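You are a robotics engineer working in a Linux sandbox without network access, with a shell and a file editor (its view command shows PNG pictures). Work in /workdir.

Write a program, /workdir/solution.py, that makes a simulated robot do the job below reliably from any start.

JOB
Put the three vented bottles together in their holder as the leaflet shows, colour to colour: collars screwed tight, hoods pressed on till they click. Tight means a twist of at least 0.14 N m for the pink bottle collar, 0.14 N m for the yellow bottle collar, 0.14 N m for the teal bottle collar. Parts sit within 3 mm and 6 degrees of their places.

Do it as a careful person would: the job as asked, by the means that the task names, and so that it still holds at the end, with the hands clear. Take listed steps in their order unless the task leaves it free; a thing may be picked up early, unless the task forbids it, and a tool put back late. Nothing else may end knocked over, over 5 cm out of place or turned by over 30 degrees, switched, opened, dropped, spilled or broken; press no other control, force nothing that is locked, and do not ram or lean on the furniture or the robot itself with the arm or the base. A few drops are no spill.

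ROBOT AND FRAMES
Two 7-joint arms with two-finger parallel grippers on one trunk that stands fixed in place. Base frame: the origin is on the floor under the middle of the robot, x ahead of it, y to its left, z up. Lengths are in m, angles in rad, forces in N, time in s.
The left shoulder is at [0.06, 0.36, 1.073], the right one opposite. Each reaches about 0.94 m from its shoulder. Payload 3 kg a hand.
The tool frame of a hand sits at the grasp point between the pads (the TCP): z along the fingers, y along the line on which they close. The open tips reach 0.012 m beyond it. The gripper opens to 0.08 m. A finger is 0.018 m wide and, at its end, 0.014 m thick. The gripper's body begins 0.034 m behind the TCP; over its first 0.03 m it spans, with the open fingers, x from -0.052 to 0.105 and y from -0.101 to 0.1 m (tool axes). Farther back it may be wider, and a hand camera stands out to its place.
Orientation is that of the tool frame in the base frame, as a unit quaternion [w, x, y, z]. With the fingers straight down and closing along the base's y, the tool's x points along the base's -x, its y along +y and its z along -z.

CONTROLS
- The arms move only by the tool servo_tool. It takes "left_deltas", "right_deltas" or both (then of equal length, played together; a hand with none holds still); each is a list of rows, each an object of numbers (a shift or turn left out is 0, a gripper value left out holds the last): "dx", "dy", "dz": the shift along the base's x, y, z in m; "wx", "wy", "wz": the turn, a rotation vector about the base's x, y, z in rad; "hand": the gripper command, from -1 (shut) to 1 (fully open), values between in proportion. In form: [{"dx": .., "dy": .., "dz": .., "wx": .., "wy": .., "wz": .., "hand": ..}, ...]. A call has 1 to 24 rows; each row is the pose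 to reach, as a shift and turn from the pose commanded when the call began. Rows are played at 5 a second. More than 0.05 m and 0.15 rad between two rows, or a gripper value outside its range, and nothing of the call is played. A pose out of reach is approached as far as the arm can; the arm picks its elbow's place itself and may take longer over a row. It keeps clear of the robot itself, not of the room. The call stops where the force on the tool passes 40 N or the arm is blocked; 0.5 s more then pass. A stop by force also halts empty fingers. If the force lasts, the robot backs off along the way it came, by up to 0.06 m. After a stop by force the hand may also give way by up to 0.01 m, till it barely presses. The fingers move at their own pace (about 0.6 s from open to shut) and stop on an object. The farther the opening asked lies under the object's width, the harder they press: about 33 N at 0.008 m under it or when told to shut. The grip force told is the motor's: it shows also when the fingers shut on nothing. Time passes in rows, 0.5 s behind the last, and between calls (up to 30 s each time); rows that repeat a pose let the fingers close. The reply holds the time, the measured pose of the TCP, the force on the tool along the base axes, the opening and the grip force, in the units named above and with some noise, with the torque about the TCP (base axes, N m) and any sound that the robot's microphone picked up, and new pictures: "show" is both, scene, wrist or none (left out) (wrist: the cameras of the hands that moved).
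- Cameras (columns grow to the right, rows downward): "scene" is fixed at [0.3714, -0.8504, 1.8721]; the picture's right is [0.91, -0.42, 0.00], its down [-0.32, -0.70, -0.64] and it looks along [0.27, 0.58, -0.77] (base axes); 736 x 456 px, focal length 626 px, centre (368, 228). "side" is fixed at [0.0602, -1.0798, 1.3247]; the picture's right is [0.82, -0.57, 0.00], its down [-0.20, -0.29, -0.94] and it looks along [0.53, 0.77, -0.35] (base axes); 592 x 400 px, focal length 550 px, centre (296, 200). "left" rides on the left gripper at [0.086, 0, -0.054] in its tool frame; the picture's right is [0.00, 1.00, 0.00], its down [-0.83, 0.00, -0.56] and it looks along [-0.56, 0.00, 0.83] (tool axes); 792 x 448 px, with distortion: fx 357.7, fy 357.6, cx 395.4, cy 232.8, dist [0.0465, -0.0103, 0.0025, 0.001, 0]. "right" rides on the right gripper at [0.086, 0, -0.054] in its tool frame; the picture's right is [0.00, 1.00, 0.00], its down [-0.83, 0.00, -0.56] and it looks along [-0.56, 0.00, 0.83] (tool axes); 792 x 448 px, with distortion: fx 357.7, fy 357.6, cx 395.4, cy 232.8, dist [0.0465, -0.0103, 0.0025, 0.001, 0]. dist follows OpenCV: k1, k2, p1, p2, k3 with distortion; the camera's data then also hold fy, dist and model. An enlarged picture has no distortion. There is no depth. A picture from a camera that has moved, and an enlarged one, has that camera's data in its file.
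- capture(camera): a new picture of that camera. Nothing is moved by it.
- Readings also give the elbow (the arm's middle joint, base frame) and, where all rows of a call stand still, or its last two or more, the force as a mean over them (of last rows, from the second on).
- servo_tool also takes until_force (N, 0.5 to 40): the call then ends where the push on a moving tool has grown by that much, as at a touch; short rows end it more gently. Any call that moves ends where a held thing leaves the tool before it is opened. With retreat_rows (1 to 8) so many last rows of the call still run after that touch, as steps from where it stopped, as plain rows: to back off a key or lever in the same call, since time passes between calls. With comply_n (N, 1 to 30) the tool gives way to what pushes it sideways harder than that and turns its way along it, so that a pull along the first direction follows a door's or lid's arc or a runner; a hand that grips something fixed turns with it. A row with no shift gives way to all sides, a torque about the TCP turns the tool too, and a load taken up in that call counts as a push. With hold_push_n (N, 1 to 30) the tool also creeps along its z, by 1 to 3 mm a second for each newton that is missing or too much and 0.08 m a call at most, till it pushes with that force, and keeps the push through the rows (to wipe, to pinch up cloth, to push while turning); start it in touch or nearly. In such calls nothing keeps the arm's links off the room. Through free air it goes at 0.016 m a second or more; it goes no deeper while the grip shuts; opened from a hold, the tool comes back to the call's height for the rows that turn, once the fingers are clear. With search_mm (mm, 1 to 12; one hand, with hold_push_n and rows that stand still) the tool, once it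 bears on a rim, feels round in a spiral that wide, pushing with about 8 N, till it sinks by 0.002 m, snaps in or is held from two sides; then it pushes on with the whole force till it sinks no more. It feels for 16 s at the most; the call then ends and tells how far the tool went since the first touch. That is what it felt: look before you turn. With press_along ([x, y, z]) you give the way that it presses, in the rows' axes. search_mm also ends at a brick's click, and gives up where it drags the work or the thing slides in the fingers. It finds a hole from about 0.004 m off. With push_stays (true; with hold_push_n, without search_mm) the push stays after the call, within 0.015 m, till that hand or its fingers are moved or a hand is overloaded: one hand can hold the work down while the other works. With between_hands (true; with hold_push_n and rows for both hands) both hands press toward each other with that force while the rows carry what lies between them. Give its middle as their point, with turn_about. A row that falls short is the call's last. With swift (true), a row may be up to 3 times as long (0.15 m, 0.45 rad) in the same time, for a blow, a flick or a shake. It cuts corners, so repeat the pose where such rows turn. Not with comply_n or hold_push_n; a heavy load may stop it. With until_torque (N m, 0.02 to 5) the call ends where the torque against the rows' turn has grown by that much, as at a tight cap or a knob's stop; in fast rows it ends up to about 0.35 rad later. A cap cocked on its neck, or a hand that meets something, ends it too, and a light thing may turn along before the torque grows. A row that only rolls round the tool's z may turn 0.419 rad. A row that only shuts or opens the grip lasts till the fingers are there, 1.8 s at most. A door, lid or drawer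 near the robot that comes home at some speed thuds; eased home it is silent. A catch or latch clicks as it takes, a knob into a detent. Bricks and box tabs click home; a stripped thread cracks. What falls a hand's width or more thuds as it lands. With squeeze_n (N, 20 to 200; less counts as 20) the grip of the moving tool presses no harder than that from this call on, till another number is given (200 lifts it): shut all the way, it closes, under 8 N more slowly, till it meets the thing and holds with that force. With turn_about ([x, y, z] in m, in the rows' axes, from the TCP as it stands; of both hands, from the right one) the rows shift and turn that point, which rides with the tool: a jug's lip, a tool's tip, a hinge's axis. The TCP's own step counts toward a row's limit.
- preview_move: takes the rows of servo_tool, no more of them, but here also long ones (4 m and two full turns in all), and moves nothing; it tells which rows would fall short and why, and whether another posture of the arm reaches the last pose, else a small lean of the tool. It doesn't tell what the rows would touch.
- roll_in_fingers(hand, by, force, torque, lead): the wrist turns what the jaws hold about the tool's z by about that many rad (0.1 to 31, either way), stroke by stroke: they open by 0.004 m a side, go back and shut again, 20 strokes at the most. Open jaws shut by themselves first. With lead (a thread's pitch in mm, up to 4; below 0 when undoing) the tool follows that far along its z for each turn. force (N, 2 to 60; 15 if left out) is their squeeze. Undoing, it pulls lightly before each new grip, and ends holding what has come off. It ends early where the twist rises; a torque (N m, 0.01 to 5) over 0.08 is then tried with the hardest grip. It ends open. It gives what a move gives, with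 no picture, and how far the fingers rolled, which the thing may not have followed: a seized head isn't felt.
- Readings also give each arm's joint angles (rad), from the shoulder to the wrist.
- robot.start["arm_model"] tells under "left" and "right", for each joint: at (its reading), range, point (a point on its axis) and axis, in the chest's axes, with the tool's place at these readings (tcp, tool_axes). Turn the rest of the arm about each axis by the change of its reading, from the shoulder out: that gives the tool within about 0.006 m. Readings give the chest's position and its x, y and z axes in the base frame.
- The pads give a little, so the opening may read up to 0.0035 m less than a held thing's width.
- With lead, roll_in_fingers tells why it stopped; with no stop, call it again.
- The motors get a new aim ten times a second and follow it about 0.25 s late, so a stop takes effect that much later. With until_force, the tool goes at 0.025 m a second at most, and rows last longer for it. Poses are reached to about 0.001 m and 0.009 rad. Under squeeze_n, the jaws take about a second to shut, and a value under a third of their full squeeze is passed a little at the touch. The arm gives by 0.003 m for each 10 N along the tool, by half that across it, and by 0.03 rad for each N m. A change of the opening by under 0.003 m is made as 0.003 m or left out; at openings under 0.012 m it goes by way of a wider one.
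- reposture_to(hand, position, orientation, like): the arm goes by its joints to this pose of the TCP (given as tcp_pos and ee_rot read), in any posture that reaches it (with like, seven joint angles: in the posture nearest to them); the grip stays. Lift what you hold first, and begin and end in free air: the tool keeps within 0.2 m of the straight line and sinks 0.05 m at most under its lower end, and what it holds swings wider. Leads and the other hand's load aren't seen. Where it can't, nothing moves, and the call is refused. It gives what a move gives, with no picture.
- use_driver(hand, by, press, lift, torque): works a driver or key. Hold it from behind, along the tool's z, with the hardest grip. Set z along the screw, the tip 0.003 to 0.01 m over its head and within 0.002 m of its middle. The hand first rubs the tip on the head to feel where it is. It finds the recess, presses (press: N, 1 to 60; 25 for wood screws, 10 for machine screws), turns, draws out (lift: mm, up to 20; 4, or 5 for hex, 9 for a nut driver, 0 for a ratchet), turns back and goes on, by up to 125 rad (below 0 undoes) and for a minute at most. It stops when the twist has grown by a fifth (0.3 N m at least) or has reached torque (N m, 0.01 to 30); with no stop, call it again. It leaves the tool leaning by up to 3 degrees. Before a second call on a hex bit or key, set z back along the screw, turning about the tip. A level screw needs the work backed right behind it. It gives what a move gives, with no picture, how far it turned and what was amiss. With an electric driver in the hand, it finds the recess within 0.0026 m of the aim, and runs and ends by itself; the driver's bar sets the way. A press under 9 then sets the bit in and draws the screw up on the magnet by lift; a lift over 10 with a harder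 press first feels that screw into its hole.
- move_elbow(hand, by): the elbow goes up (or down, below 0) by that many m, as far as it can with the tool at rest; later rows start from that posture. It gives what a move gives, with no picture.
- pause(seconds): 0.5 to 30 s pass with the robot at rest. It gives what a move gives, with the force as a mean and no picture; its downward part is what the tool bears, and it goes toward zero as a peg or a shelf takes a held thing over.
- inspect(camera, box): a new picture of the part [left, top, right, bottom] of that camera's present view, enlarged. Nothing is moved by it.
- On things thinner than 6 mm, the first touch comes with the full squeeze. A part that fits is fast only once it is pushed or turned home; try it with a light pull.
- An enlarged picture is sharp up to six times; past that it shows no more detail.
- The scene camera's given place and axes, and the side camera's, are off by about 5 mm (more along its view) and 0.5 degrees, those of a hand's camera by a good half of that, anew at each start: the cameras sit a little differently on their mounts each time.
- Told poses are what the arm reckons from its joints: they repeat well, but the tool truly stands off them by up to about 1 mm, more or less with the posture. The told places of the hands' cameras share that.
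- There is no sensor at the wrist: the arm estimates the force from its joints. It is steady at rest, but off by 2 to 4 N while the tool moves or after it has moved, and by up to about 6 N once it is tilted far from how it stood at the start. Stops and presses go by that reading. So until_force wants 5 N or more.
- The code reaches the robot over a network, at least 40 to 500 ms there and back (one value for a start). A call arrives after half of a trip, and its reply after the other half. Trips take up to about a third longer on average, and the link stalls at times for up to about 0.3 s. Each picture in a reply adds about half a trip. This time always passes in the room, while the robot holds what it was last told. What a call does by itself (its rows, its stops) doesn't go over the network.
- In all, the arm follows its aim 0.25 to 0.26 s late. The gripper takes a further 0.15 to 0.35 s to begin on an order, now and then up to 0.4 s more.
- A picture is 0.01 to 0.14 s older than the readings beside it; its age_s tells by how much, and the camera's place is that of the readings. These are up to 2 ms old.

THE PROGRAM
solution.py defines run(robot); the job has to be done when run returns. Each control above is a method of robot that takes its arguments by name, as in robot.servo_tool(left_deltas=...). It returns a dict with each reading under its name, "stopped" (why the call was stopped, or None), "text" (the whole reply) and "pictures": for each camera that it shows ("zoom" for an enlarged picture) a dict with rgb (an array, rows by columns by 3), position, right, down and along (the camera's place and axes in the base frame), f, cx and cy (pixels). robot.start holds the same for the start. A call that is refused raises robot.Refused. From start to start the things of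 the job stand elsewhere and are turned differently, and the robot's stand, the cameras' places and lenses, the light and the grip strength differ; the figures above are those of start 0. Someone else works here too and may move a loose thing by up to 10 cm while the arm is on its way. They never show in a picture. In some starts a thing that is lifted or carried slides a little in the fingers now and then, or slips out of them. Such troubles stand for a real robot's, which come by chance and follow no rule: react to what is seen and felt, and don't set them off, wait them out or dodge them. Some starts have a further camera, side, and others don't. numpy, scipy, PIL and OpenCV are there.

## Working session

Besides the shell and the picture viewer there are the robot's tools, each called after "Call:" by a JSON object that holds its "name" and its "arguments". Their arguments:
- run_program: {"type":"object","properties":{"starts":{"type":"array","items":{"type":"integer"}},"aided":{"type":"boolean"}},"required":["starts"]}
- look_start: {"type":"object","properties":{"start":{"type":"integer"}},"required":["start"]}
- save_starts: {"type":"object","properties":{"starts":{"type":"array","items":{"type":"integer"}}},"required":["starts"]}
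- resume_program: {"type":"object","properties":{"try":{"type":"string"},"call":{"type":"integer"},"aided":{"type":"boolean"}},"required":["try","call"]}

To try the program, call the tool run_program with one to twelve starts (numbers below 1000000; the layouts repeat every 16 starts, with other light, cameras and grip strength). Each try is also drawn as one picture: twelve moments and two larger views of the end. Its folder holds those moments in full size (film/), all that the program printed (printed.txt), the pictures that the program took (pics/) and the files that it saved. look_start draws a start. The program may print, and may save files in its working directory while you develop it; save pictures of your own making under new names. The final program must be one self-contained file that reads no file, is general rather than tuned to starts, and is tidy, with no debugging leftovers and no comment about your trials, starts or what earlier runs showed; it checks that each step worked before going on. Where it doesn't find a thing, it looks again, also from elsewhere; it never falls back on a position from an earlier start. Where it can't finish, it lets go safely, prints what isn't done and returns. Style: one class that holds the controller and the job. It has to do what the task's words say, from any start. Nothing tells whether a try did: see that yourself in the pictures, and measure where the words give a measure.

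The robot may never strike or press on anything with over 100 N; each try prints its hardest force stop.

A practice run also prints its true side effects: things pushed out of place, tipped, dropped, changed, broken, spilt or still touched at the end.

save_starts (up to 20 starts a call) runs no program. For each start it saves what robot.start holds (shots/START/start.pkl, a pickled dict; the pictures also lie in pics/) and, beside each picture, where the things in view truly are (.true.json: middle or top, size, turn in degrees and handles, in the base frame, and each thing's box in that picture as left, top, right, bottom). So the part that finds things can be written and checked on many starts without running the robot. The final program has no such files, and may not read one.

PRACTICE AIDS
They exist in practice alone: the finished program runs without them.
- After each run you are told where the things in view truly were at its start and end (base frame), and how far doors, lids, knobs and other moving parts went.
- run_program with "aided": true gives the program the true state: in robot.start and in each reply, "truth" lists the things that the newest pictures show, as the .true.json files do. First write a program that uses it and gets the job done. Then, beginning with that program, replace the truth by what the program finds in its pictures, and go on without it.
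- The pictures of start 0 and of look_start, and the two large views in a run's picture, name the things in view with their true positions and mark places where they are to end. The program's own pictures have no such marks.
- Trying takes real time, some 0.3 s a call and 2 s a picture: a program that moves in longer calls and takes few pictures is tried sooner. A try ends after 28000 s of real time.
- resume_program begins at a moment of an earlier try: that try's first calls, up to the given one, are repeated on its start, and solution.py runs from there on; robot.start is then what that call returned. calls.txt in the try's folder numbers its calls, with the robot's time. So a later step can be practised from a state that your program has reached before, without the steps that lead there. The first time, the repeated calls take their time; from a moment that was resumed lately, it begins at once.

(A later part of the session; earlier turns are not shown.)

```bash
cd /workdir/dev; ls; cat build.sh; wc -l head.py vconst.py motion.py vision.py survey.py plan.py skills.py log.py; cat head.py motion.py
```

```text
aid.py
base.py
build.sh
colstat.py
colstat2.py
core.py
exp1.py
head.py
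log.py
motion.py
off.py
old
plan.py
skills.py
survey.py
t_cal.py
t_find.py
t_held.py
t_prof.py
t_prof2.py
t_v.py
util.py
vconst.py
vision.py
#!/bin/bash
# build.sh [extra.py]  -> dev build with logging
cd /workdir/dev
python3 - "$@" <<'PY'
import sys
s=open('head.py').read().replace('\n\nclass Setback','\n'+open('vconst.py').read()+'\nclass Setback')
for p in ('motion','vision','survey','plan','skills'): s+=open(p+'.py').read()
open('core.py','w').write(s)
s+=open('log.py').read()
for p in sys.argv[1:]: s+=open(p).read()
open('../solution.py','w').write(s)
PY
python3 -m pyflakes ../solution.py 2>/dev/null || python3 -m py_compile ../solution.py
   76 head.py
   30 vconst.py
   97 motion.py
  263 vision.py
  224 survey.py
  174 plan.py
  247 skills.py
   52 log.py
 1163 total
"""Assemble three vented bottles in their holder, in the order of the leaflet."""
from functools import cache
from itertools import permutations, product
from types import SimpleNamespace as Record

import cv2
import numpy as np
from scipy.optimize import least_squares
from scipy.spatial.transform import Rotation

HANDS = ("left", "right")
SIDE = {"left": 1.0, "right": -1.0}
COLOURS = ("pink", "yellow", "teal")
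STEPS = ("bottle", "vent", "teat", "collar", "hood")
UP = np.array([0.0, 0.0, 1.0])

# The arm: shoulder to wrist at full stretch, and the wrist's offsets from the TCP.
ARM_LENGTH, WRIST_BACK, WRIST_ASIDE = 0.719, 0.207, 0.088
# Turn of the hand from the line shoulder-TCP that the last joint allows with a margin.
YAW_RANGE = {"left": (-3.3, 1.6), "right": (-1.6, 3.3)}
TILTS = np.radians([0, 5, 10, -10, 15, 20, -20, 25, 30, -30, 35, 40, -40, 45, -45, 50, -50, 55, -55, 60, -60])
# A hand's camera in tool axes, and the direction in which it sees best past the fingers.
CAMERA_AT, CAMERA_AIM = np.array([0.086, 0.0, -0.054]), np.array([-0.47, 0.0, 0.883])

# Furniture of the job; heights count from the table top.
TABLE = 0.74
HOLDER_SIZE, HOLDER_TOP = (0.105, 0.275), 0.036
WELL_PITCH, WELL_BACK, DOT_FRONT = 0.09, 0.012, 0.035
TRAYS = ((("vent", "teat", "collar"), (0.268, 0.238)), (("bottle", "hood"), (0.268, 0.198)))
TRAY_FLOOR, TRAY_RIM = 0.004, 0.014
RACK_SIZE, RACK_ASIDE, RACK_TOP, RACK_PLATE = (0.25, 0.056), 0.075, 0.057, 0.004
LEAFLET_BACK, LEAFLET_WIDTH = 0.14, 0.46
TRAVEL = 0.195

# Each part is round; its origin is the middle of the face that it rests on.
# seat: height of the origin in the holder; entry: way down over what is there already;
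# bulk: stacked cylinders (radius, bottom, top); grip: height of the pads' contact;
# gap: jaw opening to approach with; held: openings that mean it is in the jaws;
# rests: leans, in degrees, at which it can lie when it has fallen over.
PARTS = {
    "bottle": Record(seat=0.008, entry=0.028, bulk=((0.026, 0.0, 0.074), (0.02, 0.074, 0.086)), grip=0.080,
                     gap=0.058, held=(0.035, 0.043), squeeze=30, rests=(90,)),
    "vent": Record(seat=0.094, entry=0.048, bulk=((0.004, -0.048, 0.0), (0.0196, 0.0, 0.002), (0.009, 0.0, 0.0135)),
                   grip=0.011, gap=0.034, held=(0.014, 0.021), squeeze=25, rests=(72, 135, 180)),
    "teat": Record(seat=0.096, entry=0.014, bulk=((0.0195, 0.0, 0.003), (0.016, 0.0, 0.018), (0.006, 0.0, 0.034)),
                   grip=0.029, gap=0.028, held=(0.003, 0.013), squeeze=20, rests=(115, 180)),
    "collar": Record(seat=0.089, entry=0.041, bulk=((0.0255, 0.0, 0.021),), grip=0.010,
                     gap=0.062, held=(0.046, 0.054), squeeze=30, rests=(90, 180)),
    "hood": Record(seat=0.1025, entry=0.028, bulk=((0.025, 0.0, 0.036),), grip=0.012,
                   gap=0.063, held=(0.043, 0.053), squeeze=20, rests=(90, 180)),
}
COLLAR_TRAVEL = 0.004


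class Setback(Exception):
    """A step did not work out as expected; the job looks again and retries."""


class BottleJob:
    """The robot's controller and the job."""

    def __init__(self, robot):
        self.robot = robot
        self.readings = dict(robot.start)
        self.aim = {hand: self.pose(hand) for hand in HANDS}
        self.shoulder = {hand: np.array(robot.start["arm_model"][hand]["point"][0])
                         + robot.start["chest position"] for hand in HANDS}
        self.gains = {hand: np.ones(3, np.float32) for hand in HANDS}
        self.mounts = {hand: np.zeros(6) for hand in HANDS}
        self.clicked = False
        self.holder = None
        self.slots = {}
        self.trays = []
        self.rack = None
        self.parts = []

    # ------------------------------------------------------------------ motion

    @staticmethod
    def attitude(yaw, tilt=0.0):
        """Tool axes for level jaws: fingers down, leaning forward by tilt, turned by yaw."""
        c, s, ct, st = np.cos(yaw), np.sin(yaw), np.cos(tilt), np.sin(tilt)
        return np.array([[-c * ct, -s, c * st], [-s * ct, c, s * st], [-st, 0.0, -ct]])

    def pose(self, hand):
        w, x, y, z = self.readings[hand + "_ee_rot"]
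        return np.array(self.readings[hand + "_tcp_pos"]), Rotation.from_quat([x, y, z, w]).as_matrix()

    def opening(self, hand):
        return self.readings[hand + "_opening"]

    def bearing(self, hand, point):
        return np.arctan2(point[1] - self.shoulder[hand][1], point[0] - self.shoulder[hand][0])

    def unwind(self, hand, point, yaw):
        """The same yaw, counted so that it lies in the last joint's range."""
        middle = self.bearing(hand, point) + np.mean(YAW_RANGE[hand])
        return middle + (yaw - middle + np.pi) % (2 * np.pi) - np.pi

    def angles(self, hand):
        """Yaw and tilt of the commanded pose."""
        point, axes = self.aim[hand]
        return self.unwind(hand, point, np.arctan2(-axes[0, 1], axes[1, 1])), np.arctan2(-axes[2, 0], -axes[2, 2])

    def rows(self, hand, poses):
        point, axes = self.aim[hand]
        deltas = [np.r_[p - point, Rotation.from_matrix(r @ axes.T).as_rotvec()] for p, r in poses]
        return [dict(zip(("dx", "dy", "dz", "wx", "wy", "wz"), delta.tolist())) for delta in deltas]

    def servo(self, hand, poses, gap=None, **options):
        """Play one call through the given poses and keep track of the commanded pose."""
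        rows = self.rows(hand, poses)
        if gap is not None:
            rows = [dict(row, hand=gap / 0.04 - 1) for row in rows]
        reply = self.robot.servo_tool(**{hand + "_deltas": rows}, **options)
        self.readings.update(reply)
        self.clicked |= "snap" in reply["text"]
        measured, asked = self.pose(hand), poses[-1]
        miss = measured[0] - asked[0]
        twist = Rotation.from_matrix(measured[1] @ asked[1].T).as_rotvec()
        if reply["stopped"] or "hold_push_n" in options or np.linalg.norm(np.r_[miss, twist / 8]) > 0.004:
            self.aim[hand] = measured
        else:
            self.aim[hand] = asked[0] + 0.3 * miss, Rotation.from_rotvec(0.3 * twist).as_matrix() @ asked[1]
        return reply

    def move(self, hand, *goals, gap=None, step=0.04, **options):
        """Go in straight lines through goals (point, yaw, tilt); returns why it stopped, if it did."""
        here = np.r_[self.aim[hand][0], self.angles(hand), 0.0]
        here[5] = np.arcsin(self.aim[hand][1][2, 1])
        poses = []
        for point, yaw, tilt in goals:
            there = np.r_[point, yaw, tilt, 0.0]
            count = int(max(np.linalg.norm((there - here)[:3]) / step, np.abs(there - here)[3:].sum() / 0.14)) + 1
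            for x, y, z, turn, lean, roll in np.linspace(here, there, count + 1)[1:]:
                rolled = Rotation.from_rotvec(roll * np.array([np.cos(turn), np.sin(turn), 0.0])).as_matrix()
                poses.append((np.array([x, y, z]), rolled @ self.attitude(turn, lean)))
            here = there
        for first in range(0, len(poses), 24):
            stopped = self.servo(hand, poses[first:first + 24], gap, **options)["stopped"]
            if stopped:
                return stopped
        return None

    def shift(self, hand, by, **options):
        return self.move(hand, (self.aim[hand][0] + by, *self.angles(hand)), **options)

    def travel(self, hand, point, yaw, tilt, gap=None):
        """Rise to the travel height, cross over and come down to the pose."""
        start, (yaw0, tilt0) = self.aim[hand][0], self.angles(hand)
        height = TABLE + TRAVEL + 0.07 * max(abs(tilt) - 0.3, abs(tilt0) - 0.3, 0)
        goals = []
        if np.linalg.norm((point - start)[:2]) > 0.02 or abs(yaw - yaw0) + abs(tilt - tilt0) > 0.1:
            if start[2] < height - 0.01:
                goals.append((np.r_[start[:2], height], yaw0, tilt0))
            if point[2] < height - 0.01:
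                goals.append((np.r_[point[:2], height], yaw, tilt))
        stopped = self.move(hand, *goals, (point, yaw, tilt), gap=gap)
        if stopped:
            raise Setback(stopped)

    def jaws(self, hand, gap, **options):
        return self.servo(hand, [self.aim[hand]], gap, **options)

    def park(self, hand):
        """Take the hand out of the other's way."""
        point = np.r_[self.shoulder[hand][:2] + [0.36, 0.08 * SIDE[hand]], TABLE + 0.3]
        if np.linalg.norm(self.aim[hand][0] - point) > 0.03:
            self.travel(hand, point, 0.0, 0.0)

    def take_turn(self, hand):
        self.park(HANDS[1 - HANDS.index(hand)])
```

```bash
cd /workdir/dev; cat skills.py; cat log.py
```

```text
    # ------------------------------------------------------------------ skills

    def holds(self, hand, part):
        low, high = PARTS[part.kind].held
        return low < self.opening(hand) < high and self.readings[hand + "_grasp_force"] > 3

    def view_from(self, hand, point, yaw, tilt, back, gap=None):
        """Stand back from a TCP position along the fingers and take a picture."""
        self.travel(hand, point - back * self.attitude(yaw, tilt)[:, 2], yaw, tilt, gap)
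        return self.look(hand)

    def reach_for(self, hand, part, yaw, tilt):
        """Bring the open jaws round a part, feeling the last of the way."""
        point, along = self.grasp_point(part, yaw, tilt), self.attitude(yaw, tilt)[:, 2]
        if (self.move(hand, (point - 0.055 * along, yaw, tilt))
                or self.move(hand, (point, yaw, tilt), step=0.005, until_force=7)):
            raise Setback("the fingers met something")

    def let_go(self, hand, part):
        """Open the jaws and draw the fingers back from a part."""
        self.jaws(hand, max(PARTS[part.kind].gap, min(self.opening(hand) + 0.008, 0.08)))
        self.shift(hand, -0.07 * self.aim[hand][1][:, 2], step=0.02)

    def note_grip(self, plan, view, held):
        """Keep a held part's pose in the axes of the tool."""
        point, axes = view.tool
        plan.offset, plan.turn = axes.T @ (held.at - point), axes.T @ held.axes

    def pick(self, plan):
        hand, part, yaw, tilt = plan.hand, plan.part, plan.pick.yaw, plan.pick.tilt
        shape, planned = PARTS[part.kind], part.at.copy()
        view = self.view_from(hand, self.grasp_point(part, yaw, tilt), yaw, tilt, 0.075, shape.gap)
        if not self.spot(view, part) or np.linalg.norm(part.at - planned) > 0.008:
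            raise Setback("it is not where it was")
        self.reach_for(hand, part, yaw, tilt)
        self.jaws(hand, 0.0, squeeze_n=shape.squeeze)
        if not self.holds(hand, part):
            raise Setback("the jaws missed it")
        view = self.look(hand)
        jaw = view.tool[1][:, 1]
        held = self.thing(part.kind, part.colour, part.at - jaw * (jaw @ (part.at - view.tool[0])), part.axes)
        if part.kind == "teat":
            held.axes = (np.eye(3) + min(self.opening(hand) / 0.0098 - 1, 0) * np.outer(jaw, jaw)) @ held.axes
        found = self.fit([view], held, self.freedom(0.001, lean=0.003, squash=0.05), 10)
        self.note_grip(plan, view, found if found.support > 0.4 else held)
        self.note("pick", found=found, held=held, plan=plan)
        stopped = self.shift(hand, 0.012 * UP, step=0.006)
        if stopped:
            raise Setback(stopped)

    def spot_held(self, view, plan):
        """See whether and how the part still sits in the fingers."""
        point, axes = view.tool
        held = self.thing(plan.part.kind, plan.part.colour, point + axes @ plan.offset, axes @ plan.turn)
        held.bare = True
        slides = np.zeros((6, 7))
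        slides[:3, :3] = (axes * (0.002, 0.0005, 0.002)).T
        slides[3, :6] = 0.04 * np.r_[np.cross(axes[:, 1], held.at - point), axes[:, 1]]
        slides[4, :6] = 0.005 * np.r_[np.cross(axes[:, 0], held.at - point), axes[:, 0]]
        slides[5, 6] = 0.004
        found = self.fit([view], held, slides, 12)
        if found.support < 0.6 or np.linalg.norm(found.at - held.at) > 0.002:
            again = self.fit([view], self.fit([view], held, slides * np.c_[[4, 1, 4, 5, 4, 1]], 40), slides, 8)
            found = max(found, again, key=lambda fit: fit.support)
        self.note("held", found=found, held=held, plan=plan)
        if found.support < 0.35:
            raise Setback("it is not to be seen in the fingers")
        self.note_grip(plan, view, found)

    def spot_seat(self, view, kind, well):
        """Where a part is to end: in its well, or on the axis of what is there already."""
        before = self.holder
        if not self.track_holder(view):
            raise Setback("the holder is not to be seen")
        goal, stack = self.seat(kind, well), self.stack(well)
        for part in self.parts:
            if part.well:
                part.at = part.at + self.seat(kind, part.well) - self.on_holder(
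                    WELL_BACK, self.slots[part.well], PARTS[kind].seat, before)
        if stack:
            base = next(part for part in stack if part.kind == ("collar" if kind == "hood" else "bottle"))
            found = self.fit([view], base, self.freedom(0.001), 6)
            if found.support > 0.4 and np.linalg.norm((found.at - goal)[:2]) < 0.003:
                base.at = found.at
            goal[:2] = base.at[:2]
        return goal

    def put(self, plan):
        """Carry the held part over its goal, aim by the picture and lower it."""
        hand, part, yaw, tilt = plan.hand, plan.part, plan.put.yaw, plan.put.tilt
        for _ in range(4):
            point = plan.goal - self.attitude(yaw, tilt) @ plan.offset
            view = self.view_from(hand, point, yaw, tilt, max(TABLE + TRAVEL - point[2], 0.08) / np.cos(tilt / 2))
            if not self.holds(hand, part):
                raise Setback("it left the fingers")
            self.spot_held(view, plan)
            if plan.well:
                plan.goal = self.spot_seat(view, part.kind, plan.well)
            upright = np.arctan2(-plan.turn[0, 2], -plan.turn[2, 2])
            if abs(upright - tilt) > 0.025:
                tilt = np.clip(upright, -1.1, 1.1)
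            if self.lower(plan, yaw, tilt):
                return
            self.shift(hand, (PARTS[part.kind].entry + 0.01) * UP, step=0.015)
        raise Setback("it does not go down")

    def lower(self, plan, yaw, tilt):
        """Set the held part down by feel; says whether it got as far as it should."""
        hand, kind = plan.hand, plan.part.kind
        point = plan.goal - self.attitude(yaw, tilt) @ plan.offset
        entry = point + (PARTS[kind].entry + 0.008) * UP
        stopped = self.move(hand, (np.r_[point[:2], max(self.aim[hand][0][2], entry[2])], yaw, tilt), (entry, yaw, tilt))
        if stopped:
            raise Setback(stopped)
        self.clicked = False
        self.move(hand, (point - 0.004 * UP, yaw, tilt), step=0.005, until_force=6)
        short = self.pose(hand)[0][2] - point[2]
        self.note("lower", short=short, plan=plan)
        if not self.holds(hand, plan.part):
            raise Setback("it left the fingers")
        return short < {"teat": 0.013, "bottle": 0.025}.get(kind, 0.003) if plan.well else short < 0.004

    def press(self, hand):
        """Push the held hood down till it clicks."""
        for push in (9, 16, 23, 30, 30):
            if not self.clicked:
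                self.servo(hand, [self.aim[hand]] * 5, 0.0, hold_push_n=push, press_along=[0, 0, -1], squeeze_n=200)
                self.note("press", push=push, clicked=self.clicked)
        return self.clicked

    def is_seated(self, view, part, well):
        """Whether a view shows the part straight and down on its seat; if so it joins that stack."""
        goal = self.spot_seat(view, part.kind, well)
        found = self.fit([view], self.thing(part.kind, part.colour, goal), self.freedom(0.002, 0.001, 0.03), 12)
        self.note("seated", found=found, goal=goal)
        if (found.support < 0.45 or np.linalg.norm((found.at - goal)[:2]) > 0.0025
                or abs(found.at[2] - goal[2]) > 0.0025 or self.lean(found) > 0.09):
            return False
        part.at, part.axes, part.well, part.bare = np.r_[found.at[:2], goal[2]], np.eye(3), well, False
        return True

    def carry(self, plan):
        """Take a part to its goal and see that it stays there."""
        hand, part = plan.hand, plan.part
        self.take_turn(hand)
        self.pick(plan)
        self.put(plan)
        part.at, part.axes, part.bare = plan.goal, np.eye(3), False
        part.fast = bool(plan.well) and part.kind == "hood" and self.press(hand)
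        self.let_go(hand, part)
        view = self.look(hand)
        if not (self.is_seated(view, part, plan.well) if plan.well else self.spot(view, part)):
            raise Setback("it did not stay as it was put")

    def screw(self, collar):
        """Run a collar down its thread and tighten it, pushing the bottle down so that it doesn't spin."""
        plan = self.plan_strokes(collar)
        hand, tilt, gap = plan.hand, plan.tilt, PARTS["collar"].gap
        self.note("strokes", plan=plan)
        self.take_turn(hand)
        middle = np.clip(0.0, plan.end, plan.start)
        view = self.view_from(hand, self.grasp_point(collar, middle, tilt), middle, tilt, 0.07, gap)
        target = self.thing("collar", collar.colour, self.spot_seat(view, "collar", collar.well) - 0.001 * UP)

        def around(yaw):
            return self.grasp_point(target, yaw, tilt), yaw, tilt

        self.move(hand, (around(plan.start)[0] - 0.07 * self.attitude(plan.start, tilt)[:, 2], plan.start, tilt))
        self.reach_for(hand, target, plan.start, tilt)
        turned, stops = 0.0, 0
        for _ in range(24):
            self.jaws(hand, 0.0, squeeze_n=200)
            if not self.holds(hand, collar):
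                raise Setback("the jaws missed it")
            firm = turned > 6.5
            while stops < 2 and self.angles(hand)[0] - plan.end > 0.3:
                for force in (5, 11, 17) if firm else (4, 8):
                    push = dict(hold_push_n=force, press_along=[0, 0, -1])
                    self.servo(hand, [self.aim[hand]] * 2, **push)
                start = self.angles(hand)[0]
                yaws = np.linspace(start, plan.end, int((start - plan.end) / (0.09 if firm else 0.14)) + 2)[1:25]
                drift = self.aim[hand][0] - around(start)[0]
                stopped = self.servo(hand, [(around(yaw)[0] + drift, self.attitude(yaw, tilt)) for yaw in yaws],
                                     until_torque=0.24 if firm else 0.5, **push)["stopped"]
                stroke = start - self.angles(hand)[0]
                turned += stroke
                stops = (stops + 1 if stroke < 0.4 else 1) if stopped else 0
                self.note("stroke", turned=turned, stops=stops)
            if stops == 2 or turned > 16:
                break
            self.jaws(hand, gap)
            self.move(hand, *[around(yaw) for yaw in np.linspace(self.angles(hand)[0], plan.start, 8)[1:]])
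        self.let_go(hand, collar)
        view = self.view_from(hand, self.grasp_point(target, middle, tilt), middle, tilt, 0.07)
        goal = self.spot_seat(view, "collar", collar.well) - COLLAR_TRAVEL * UP
        found = self.fit([view], self.thing("collar", collar.colour, goal), self.freedom(0.0005, 0.003, 0.02), 12)
        self.note("screwed", found=found, goal=goal)
        collar.at = np.r_[found.at[:2], goal[2]]
        collar.fast = stops == 2 and found.support > 0.45 and found.at[2] - goal[2] < 0.002

    # ----------------------------------------------------------------- the job

    def recover(self, plan):
        """After a setback: free the hand safely and find the part again."""
        hand, part = plan.hand, plan.part
        if self.holds(hand, part) and hasattr(plan, "offset"):
            spot = self.free_spot() if part.kind != "vent" else None
            back = Record(**{**vars(plan), "well": None, "goal": part.at if spot is None else spot})
            self.put(back)
            part.at, part.axes = back.goal, np.eye(3)
        elif hasattr(plan, "offset"):
            part.at = self.aim[hand][0].copy()
        self.let_go(hand, part)
        for well in self.open_wells(part.kind):
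            if part.colour in (None, well) and np.linalg.norm((part.at - self.seat(part.kind, well))[:2]) < 0.05:
                if self.is_seated(self.view_of(hand, self.seat(part.kind, well), 0.17, tilt=0.1), part, well):
                    return
        if not self.relocate(part):
            raise Setback(f"a {part.kind} is lost")

    def do_step(self, kind):
        for _ in range(12):
            if not self.open_wells(kind) or not any(part.kind == kind and part.well is None for part in self.parts):
                return
            plan = self.plan(kind)
            self.note("plan", plan=plan)
            if plan.cost >= 1e3:
                raise Setback(f"no hand can carry a {kind}")
            try:
                self.carry(plan)
                if kind == "collar" and plan.well:
                    self.screw(plan.part)
            except Setback as trouble:
                self.note("SETBACK", why=str(trouble)[:90])
                self.recover(plan)

    def run(self):
        try:
            self.survey()
            self.note("survey")
            for kind in STEPS:
                self.do_step(kind)
        except Setback as trouble:
            print("Not done:", trouble)
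        for hand in HANDS:
            self.park(hand)


import pickle,traceback,time as _time
OUT=[]
_print=print
def say(*a): OUT.append(' '.join(map(str,a))+'\n')
def short(s): return '' if not s else ('TORQUE' if 'torque grew' in s else 'TOUCH' if 'as was asked' in s else s[:100])
NAMES={'bottle':'vented','vent':'vent tube','teat':'teat','collar':'collar','hood':'hood'}
LIFT={'bottle':0.043,'vent':-0.017,'teat':0.017,'collar':0.0108,'hood':0.018}
mm=lambda a:'('+' '.join('%.1f'%x for x in np.ravel(a)*1000)+')'
class Logged(BottleJob):
    log=None; truth=None; lasthand='left'; lastreply=None
    def true(self,p):
        c=[(np.array(t['centre'])-LIFT[p.kind]*p.axes[:,2],t) for t in self.truth or [] if NAMES[p.kind] in t['name'] and (p.colour is None or p.colour in t['name'])]
        if not c: return ''
        a,t=min(c,key=lambda x:np.linalg.norm(x[0]-p.at)); return f"err{mm(p.at-a)} tt{t['tilt']}"
    def note(self,tag,**k):
        h=self.lasthand; r=self.readings; out=[]; f=k.get('found'); p=k.get('plan')
        if tag=='survey':
            out=[f"holder {self.holder.round(4)} n={len(self.parts)} mounts {[mm(m) for m in self.mounts.values()]} trays",*[f"{t.at[:2].round(3)} {np.arctan2(t.axes[1,0],t.axes[0,0]):.3f} s{t.support:.2f}" for t in self.trays],'rack',mm([(q.at-self.rack.at)@self.rack.axes[:,1] for q in self.parts if q.kind=='vent'])]
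            self.truth=self.robot.start.get('truth'); out+=['\n  ',' '.join(q.kind[0]+self.true(q)[3:-4] for q in self.parts)] if self.truth else []
        elif tag=='plan':
            out=[p.part.colour,p.part.kind,p.part.at.round(3),'lean%.2f'%self.lean(p.part),'c%.1f'%p.cost]+([p.hand,'->',p.well,'pick %.2f %.2f put %.2f %.2f'%(p.pick.yaw,p.pick.tilt,p.put.yaw,p.put.tilt)] if p.cost<1e3 else [])
        elif tag=='strokes': out=[p.hand,'%.2f %.2f..%.2f'%(p.tilt,p.start,p.end)]
        else:
            if f is not None:
                ref=k['held'].at if 'held' in k else k['goal']; d=f.at-ref
                if 'held' in k: d=self.pose(p.hand)[1].T@d
                out+=[f"d{mm(d)} lean{self.lean(f):.3f} det{np.linalg.det(f.axes):.2f} s{f.support:.2f}/{f.seen:.2f}",self.true(f)]
            out+=[f"{n}={np.round(v,4) if isinstance(v,(float,np.ndarray)) else v}" for n,v in k.items() if n not in('found','held','plan','goal')]
            if tag in('lower','stroke','press','pick'): out.append(f"F{r[h+'_wrist_force']} z{r[h+'_tcp_pos'][2]} o{r[h+'_opening']} g{r[h+'_grasp_force']} {short(self.lastreply['stopped'])}")
        say(f"[{r['clock']:.0f}]",tag,*out)
    def servo(self,hand,poses,gap=None,**o):
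        self.lasthand=hand
        r=self.lastreply=super().servo(hand,poses,gap,**o)
        ex=[l for l in r['text'].split('\n') if l and not l.startswith(('left','right','chest','clock','stop','truth'))]
        if ex or (r['stopped'] and 'asked' not in r['stopped']): say(f"[{r['clock']:.0f}] !!",hand,r[hand+'_tcp_pos'],r[hand+'_opening'],[e[:150] for e in ex],short(r['stopped']))
        return r
    def read_view(self,hand,picture):
        if self.log is None: self.log=[]
        p=dict(picture); p['rgb']=cv2.imencode('.jpg',p['rgb'][...,::-1],[cv2.IMWRITE_JPEG_QUALITY,96,cv2.IMWRITE_JPEG_SAMPLING_FACTOR,cv2.IMWRITE_JPEG_SAMPLING_FACTOR_444])[1]
        self.truth=self.readings.get('truth')
        state=pickle.dumps({k:getattr(self,k) for k in('mounts','gains','holder','slots','trays','rack','parts')})
        self.log.append(dict(hand=hand,pic=p,pose=self.pose(hand),opening=self.opening(hand),truth=self.truth,clock=self.readings['clock'],state=state,stack=[f.name for f in traceback.extract_stack()[-7:-2]]))
        return super().read_view(hand,picture)
    def dump(self):
        pickle.dump(dict(log=self.log or []),open('log.pkl','wb')); open('out.txt','w').write(''.join(OUT))
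def run(robot):
    job=JOB(robot)
    try: job.run()
    except Exception: say(traceback.format_exc()); print('CRASH')
    finally: say('cpu',_time.process_time()); job.dump()
JOB=Logged
```

```bash
cd /workdir/dev; cat vconst.py vision.py
```

```text
# Colours, once a picture is balanced on the table top: soft boxes of hue, saturation and
# least brightness. The boxes for GLARE catch what strong light has washed out.
TABLE_TINT = np.array([0.86, 1.0, 0.865])
LIT, GLARE, ANY_HUE = (15, 35), (215, 230), (-2, -1, 400, 401)
CREAM = ((24, 32, 58, 72), (0.08, 0.14, 0.34, 0.41), LIT)
TINTS = {
    "pink": [((305, 320, 356, 365), (0.14, 0.26, 0.7, 0.8), LIT), ((290, 305, 356, 365), (0.06, 0.12, 1, 2), GLARE)],
    "yellow": [((33, 38, 60, 68), (0.57, 0.65, 1, 2), LIT), ((40.5, 43, 60, 68), (0.33, 0.45, 1, 2), LIT),
               ((40, 43, 62, 70), (0.22, 0.28, 1, 2), GLARE)],
    "teal": [((155, 167, 184, 191), (0.22, 0.34, 1, 2), LIT)],
    "blue": [((184, 194, 224, 232), (0.16, 0.3, 1, 2), LIT), ((174, 180, 224, 232), (0.05, 0.11, 0.3, 0.36), GLARE)],
    "cream": [CREAM],
    "pale": [CREAM, (ANY_HUE, (-2, -1, 0.14, 0.2), GLARE)],
    "table": [((72, 88, 145, 160), (0.06, 0.1, 0.24, 0.3), LIT)],
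    "glass": [(ANY_HUE, (-2, -1, 0.09, 0.13), (70, 100))],
}
# Outlines of the round parts as convex pieces, each a list of (radius, height).
PROFILES = {
    "dot": [[(0.010, 0.0)]],
    "bottle": [[(0.023, 0.0), (0.025, 0.003), (0.0253, 0.066), (0.021, 0.074)], [(0.02, 0.074), (0.02, 0.086)]],
    "vent": [[(0.0196, 0.0), (0.0196, 0.0018)], [(0.0087, 0.0018), (0.0087, 0.0128)]],
    "tube": [[(0.0037, -0.048), (0.0037, 0.0)]],
    "teat": [[(0.0195, 0.0), (0.0195, 0.002)],
             [(0.016, 0.002), (0.016, 0.009), (0.0137, 0.015), (0.0088, 0.020)],
             [(0.0055, 0.020), (0.0055, 0.0306), (0.002, 0.033)]],
    "collar": [[(0.0252, 0.0), (0.0254, 0.015), (0.0245, 0.016)], [(0.0215, 0.016), (0.0215, 0.0207)]],
    "hood": [[(0.0247, 0.0), (0.0249, 0.019), (0.0239, 0.025), (0.022, 0.030), (0.015, 0.034), (0.008, 0.036)]],
}
BAND = [(0.0257, 0.0518), (0.0257, 0.065)]

    # ---------------------------------------------------------------- pictures

    def look(self, hand):
        """Take a picture with a hand's camera."""
        reply = self.robot.capture(camera=hand)
        self.readings.update(reply)
        return self.read_view(hand, reply["pictures"][hand])

    def read_view(self, hand, picture):
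        """Balance a picture's colours, and note its camera and where the fingers hide it."""
        rgb = cv2.GaussianBlur(picture["rgb"].astype(np.float32), (0, 0), 0.7) + 0.5
        logs = np.log(rgb[::4, ::4].reshape(-1, 3))
        green = logs[:, 1] - logs[:, ::2].mean(axis=1)
        table = ((green > 0.08) & (green < 0.3) & (np.abs(logs[:, 0] - logs[:, 2]) < 0.4)
                 & (logs[:, 1] > np.log(50)) & (logs[:, 1] < np.log(240)))
        if table.mean() > 0.08:
            tint = np.exp(np.median(logs[table] - logs[table, 1:2], axis=0))
            self.gains[hand] = (TABLE_TINT / tint).astype(np.float32)
        balanced = rgb * self.gains[hand]
        burnt = (rgb.min(axis=2) > 210) & (np.ptp(rgb, axis=2) < np.ptp(balanced, axis=2))
        rgb = np.where(burnt[..., None], rgb, balanced)
        view = Record(hand=hand, tool=self.pose(hand), rgb=rgb, hsv=cv2.cvtColor(rgb, cv2.COLOR_RGB2HSV), maps={},
                      told=(np.array(picture["position"]),
                            np.array([picture[name] for name in ("right", "down", "along")]).T),
                      focal=np.array([picture["f"], picture.get("fy", picture["f"])]),
                      centre=np.array([picture["cx"], picture["cy"]]),
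                      dist=np.array(picture.get("dist", np.zeros(5))),
                      clear=np.zeros(rgb.shape[:2], np.float32))
        self.mount(view, self.mounts[hand])
        view.clear[2:-2, 2:-2] = 1
        point, axes = view.tool
        for side in (-1, 1):
            finger = np.array([(x, side * (self.opening(hand) / 2 + y), z) for x in (-0.0095, 0.0095)
                               for z, inner, outer in ((0.012, 0, 0.015), (-0.01, 0, 0.018), (-0.036, 0.012, 0.042))
                               for y in (inner, outer)])
            pixels = self.project(view, point + finger @ axes.T)
            cv2.fillConvexPoly(view.clear, cv2.convexHull(pixels.astype(np.int32)), 0)
        return view

    @staticmethod
    def mount(view, error):
        """Place a view's camera, given how far it is shifted and turned on its mount."""
        origin, axes = view.told
        view.origin, view.axes = origin + axes @ error[:3], axes @ Rotation.from_rotvec(error[3:]).as_matrix()

    @staticmethod
    def project(view, points):
        local = (points - view.origin) @ view.axes
        x, y = np.moveaxis(np.clip(local[..., :2] / np.maximum(local[..., 2:], 0.01), -1.6, 1.6), -1, 0)
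        k1, k2, p1, p2, k3 = view.dist
        square = x * x + y * y
        scale = 1 + square * (k1 + square * (k2 + square * k3))
        return view.centre + view.focal * np.stack(
            [x * scale + 2 * p1 * x * y + p2 * (square + 2 * x * x),
             y * scale + 2 * p2 * x * y + p1 * (square + 2 * y * y)], axis=-1)

    @staticmethod
    def cast(view, pixels, height):
        """Where the rays through pixels meet a level plane."""
        plain = cv2.undistortPoints(((pixels - view.centre) / view.focal)[:, None], np.eye(3), view.dist)[:, 0]
        rays = np.c_[plain, np.ones(len(plain))] @ view.axes.T
        return view.origin + rays * (height - view.origin[2]) / np.minimum(rays[:, 2:], -0.05)

    @staticmethod
    def sample(image, pixels):
        return cv2.remap(image, np.atleast_3d(pixels - 0.5).astype(np.float32), None, cv2.INTER_LINEAR)

    def tint_maps(self, view, tint):
        """How well each pixel fits a colour, from 0 to 1; for cream also with the glare added."""
        if tint == "tray":
            return [1 - self.tint_maps(view, "table")[0]]
        names = ("cream", "pale") if tint == "cream" else (tint,)
        hue, saturation, value = np.moveaxis(view.hsv, -1, 0)
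        for name in names:
            if name not in view.maps:
                view.maps[name] = np.max(
                    [np.interp(hue, hues, (0, 1, 1, 0)) * np.interp(saturation, saturations, (0, 1, 1, 0))
                     * np.interp(value, values, (0, 1)) for hues, saturations, values in TINTS[name]],
                    axis=0).astype(np.float32)
        return [view.maps[name] for name in names]

    # ------------------------------------------------------------ model fitting

    @staticmethod
    def frame(axis):
        """Axes whose z is the given direction."""
        across = np.cross(np.eye(3)[np.argmin(np.abs(axis))], axis)
        across /= np.linalg.norm(across)
        return np.array([across, np.cross(axis, across), axis]).T

    @staticmethod
    def lathe(profile, turns=np.linspace(0, 2 * np.pi, 48, endpoint=False)):
        return np.concatenate([np.c_[r * np.cos(turns), r * np.sin(turns), np.full(len(turns), z)]
                               for r, z in profile])

    @staticmethod
    def tint_of(thing):
        return {"vent": "blue", "teat": "cream", "tray": "tray"}.get(thing.kind, thing.colour)

    def loops(self, view, thing):
        """The closed outlines that a thing shows in a view, each with its colour."""
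        tint, loops = self.tint_of(thing), []
        if thing.kind == "tray":
            solids = [np.array([(x * (thing.size[0] / 2 - a), y * (thing.size[1] / 2 - b), z)
                                for x in (-1, 1) for y in (-1, 1) for a, b in ((0, 0.008), (0.008, 0))
                                for z in (0, TRAY_RIM)])]
        else:
            tube = PROFILES["tube"] if thing.kind == "vent" and thing.bare else []
            solids = [self.lathe(piece) for piece in PROFILES[thing.kind] + tube]
        if thing.kind == "bottle":
            x, y, _ = (view.origin - thing.at) @ thing.axes
            half = np.arccos(min(BAND[0][0] / np.hypot(x, y), 0.9))
            turns = np.arctan2(y, x) + np.linspace(-half, half, 25)
            band = np.r_[self.lathe(BAND[:1], turns), self.lathe(BAND[1:], turns[::-1])]
            loops, tint = [(thing.at + band @ thing.axes.T, tint)], "glass"
        for solid in solids:
            points = thing.at + solid @ thing.axes.T
            hull = cv2.convexHull(self.project(view, points).astype(np.float32), returnPoints=False)
            loops.append((points[hull[:, 0]], tint))
        return loops

    def outline(self, view, thing):
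        """Points along a thing's outer outline, with their pixels, outward normals and colour."""
        loops = [(points, self.project(view, points), tint) for points, tint in self.loops(view, thing)]
        for points, pixels, tint in loops:
            edges = np.roll(pixels, -1, axis=0) - pixels
            lengths = np.linalg.norm(edges, axis=1) + 1e-9
            ends = np.cumsum(lengths)
            marks = np.arange(0.5, ends[-1], max(3.0, ends[-1] / 150))
            index = np.searchsorted(ends, marks)
            share = (1 - (ends[index] - marks) / lengths[index])[:, None]
            spots = points[index] * (1 - share) + np.roll(points, -1, axis=0)[index] * share
            sense = np.sign(cv2.contourArea(pixels.astype(np.float32), oriented=True))
            normals = sense * edges[index, ::-1] * (1, -1) / lengths[index, None]
            places = self.project(view, spots)
            outer = np.ones(len(spots), bool)
            for _, other, other_tint in loops:
                if other is not pixels and other_tint == tint:
                    contour = other.astype(np.float32)
                    outer &= np.array([cv2.pointPolygonTest(contour, place.tolist(), False) < 0
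                                       for place in places + 1.5 * normals], bool)
            if outer.any():
                yield spots[outer], places[outer], normals[outer], tint

    def edges(self, view, places, normals, tint, reach):
        """Along each normal, the distance to where the colour ends; NaN where it doesn't."""
        offsets = np.arange(-reach - 3, reach + 3.1, 0.5)
        lines = places[:, None] + offsets[:, None] * normals[:, None]
        clear = self.sample(view.clear, lines) > 0.99
        sides = np.array([[1, 1, 1, 1, 1, 0, 0, 0, -1, -1, -1, -1, -1]], np.float32) / 5
        step = np.max([cv2.filter2D(self.sample(match, lines), -1, sides)
                       for match in self.tint_maps(view, tint)], axis=0)
        step *= cv2.erode(clear.astype(np.float32), np.ones_like(sides, np.uint8)) * (np.abs(offsets) <= reach)
        slope = np.linalg.norm(np.gradient(self.sample(view.rgb, lines), axis=1), axis=2)
        best = np.argmax(step * np.sqrt(slope) * np.exp(-0.5 * (offsets / reach) ** 2), axis=1)
        found = offsets[best]
        for _ in range(3):
            weights = slope ** 3 * np.exp(-0.5 * ((offsets - found[:, None]) / 1.2) ** 2) + 1e-9
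            found = weights @ offsets / weights.sum(axis=1)
        found[step[np.arange(len(best)), best] < 0.35] = np.nan
        return found, clear[:, np.abs(offsets) <= 3].all(axis=1)

    def fit(self, views, thing, freedom, reach=12):
        """A copy of the thing, moved till its outline lies on the edges seen.

        Each row of freedom is a shift, a turn and a squash between the jaws that it may undergo,
        sized as likely. The copy tells how much of its outline is in view (seen) and how much
        of that lies on an edge (support)."""
        first, thing = thing, Record(**vars(thing))
        jaw = views[0].tool[1][:, 1]
        amounts = np.zeros(len(freedom))
        thing.seen = thing.support = 0.0
        for width in np.geomspace(reach, 2.5, 5).round():
            rows, misses, main, seen = [], [], [], []
            for view in views:
                for spots, places, normals, tint in self.outline(view, thing):
                    found, clear = self.edges(view, places, normals, tint, width)
                    shifted = self.project(view, spots[:, None] + 1e-4 * np.eye(3))
                    pull, arms = np.einsum("nij,nj->ni", shifted - places[:, None], normals) / 1e-4, spots - thing.at
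                    rows.append(np.c_[pull, np.cross(arms, pull), (pull @ jaw) * (arms @ jaw)] @ freedom.T)
                    misses.append(found)
                    main.append(np.full(len(found), tint != "glass"))
                    seen.append(clear)
            if not rows:
                return thing
            rows, misses, main, seen = map(np.concatenate, (rows, misses, main, seen))
            valid, change = np.isfinite(misses), np.zeros(len(freedom))
            for scale in np.geomspace(width / 2, max(width / 8, 0.5), 4):
                weighted = rows[valid].T * 0.2 / (1 + ((misses - rows @ change)[valid] / scale) ** 2)
                change = np.linalg.solve(weighted @ rows[valid] + np.eye(len(freedom)),
                                         weighted @ misses[valid] - amounts)
            amounts += change
            motion = amounts @ freedom
            thing.at = first.at + motion[:3]
            thing.axes = ((np.eye(3) + motion[6] * np.outer(jaw, jaw))
                          @ Rotation.from_rotvec(motion[3:6]).as_matrix() @ first.axes)
        on_edge = np.abs(np.where(valid, misses - rows @ change, 9)) < 1.3
        thing.seen = (main & seen).sum() / max(main.sum(), 1)
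        thing.support = (main & seen & on_edge).sum() / max((main & seen).sum(), 10)
        return thing

    @staticmethod
    def freedom(level=0.0, height=0.0, lean=0.0, spin=0.0, squash=0.0):
        """The likely shifts and turns along the base's axes, as rows for fit."""
        sizes = np.array([level, level, height, lean, lean, spin, squash])
        return np.diag(sizes)[sizes > 0]

    @staticmethod
    def thing(kind, colour, at, axes=np.eye(3)):
        return Record(kind=kind, colour=colour, at=np.array(at, float), axes=axes, well=None, bare=False)

    def blobs(self, view, tint):
        """Middle and area, in pixels, of each patch of a colour."""
        moments = []
        for match in self.tint_maps(view, tint):
            mask = (match * view.clear > 0.5).astype(np.uint8)
            for operation in (cv2.MORPH_OPEN, cv2.MORPH_CLOSE):
                mask = cv2.morphologyEx(mask, operation, np.ones((3, 3), np.uint8))
            moments += map(cv2.moments, cv2.findContours(mask, cv2.RETR_EXTERNAL, cv2.CHAIN_APPROX_SIMPLE)[0])
        return [(np.array([m["m10"], m["m01"]]) / m["m00"] + 0.5, m["m00"]) for m in moments if m["m00"] > 60]

    def lay_on(self, view, thing, middle):
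        """Slide a thing level till its coloured patch is centred on a pixel; returns its area."""
        height = thing.at[2] + 0.02
        thing.at[:2] = self.cast(view, middle[None], height)[0, :2]
        for _ in range(3):
            loops = [self.project(view, points) for points, tint in self.loops(view, thing) if tint != "glass"]
            moments = max((cv2.moments(loop.astype(np.float32)) for loop in loops), key=lambda m: m["m00"])
            centre = np.array([moments["m10"], moments["m01"]]) / max(moments["m00"], 1e-6)
            there, here = self.cast(view, np.array([middle, centre]), height)
            thing.at += there - here
        return moments["m00"]

    def is_hollow(self, view, thing):
        """Whether a collar's dark bore shows in the top of a thing."""
        rim = thing.at + self.lathe([(0.0185, 0.0205)]) @ thing.axes.T
        bore = thing.at + self.lathe([(0.009, 0.0205)]) @ thing.axes.T
        light = [self.sample(view.hsv, self.project(view, points)[None])[0, :, 2] for points in (rim, bore)]
        return np.percentile(light[1], 20) < 0.6 * np.median(light[0])

    def sightings(self, view, models, known=()):
        """For each patch of the models' colour away from known pixels, the model that explains it."""
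        found = []
        for middle, area in self.blobs(view, self.tint_of(models[0])):
            if any(np.linalg.norm(pixel - middle) < 0.45 * np.sqrt(area) for pixel in known):
                continue
            fits = []
            for model in models:
                guess = Record(**{**vars(model), "at": model.at.copy()})
                if not 0.3 < area / max(self.lay_on(view, guess, middle), 1) < 2.2:
                    continue
                if np.linalg.norm(guess.at - view.origin) > 0.65:
                    continue
                guess = self.fit([view], guess, self.freedom(0.015, 0.0015, spin=0.3 * model.bare), 10)
                if (guess.kind in ("collar", "hood") and not model.bare
                        and self.is_hollow(view, guess) != (guess.kind == "collar")):
                    guess.support *= 0.6
                fits.append(guess)
            best = max(fits, key=lambda guess: guess.support, default=None)
            if best and best.support > 0.55 and best.seen > 0.55:
                found.append(best)
        return found
```

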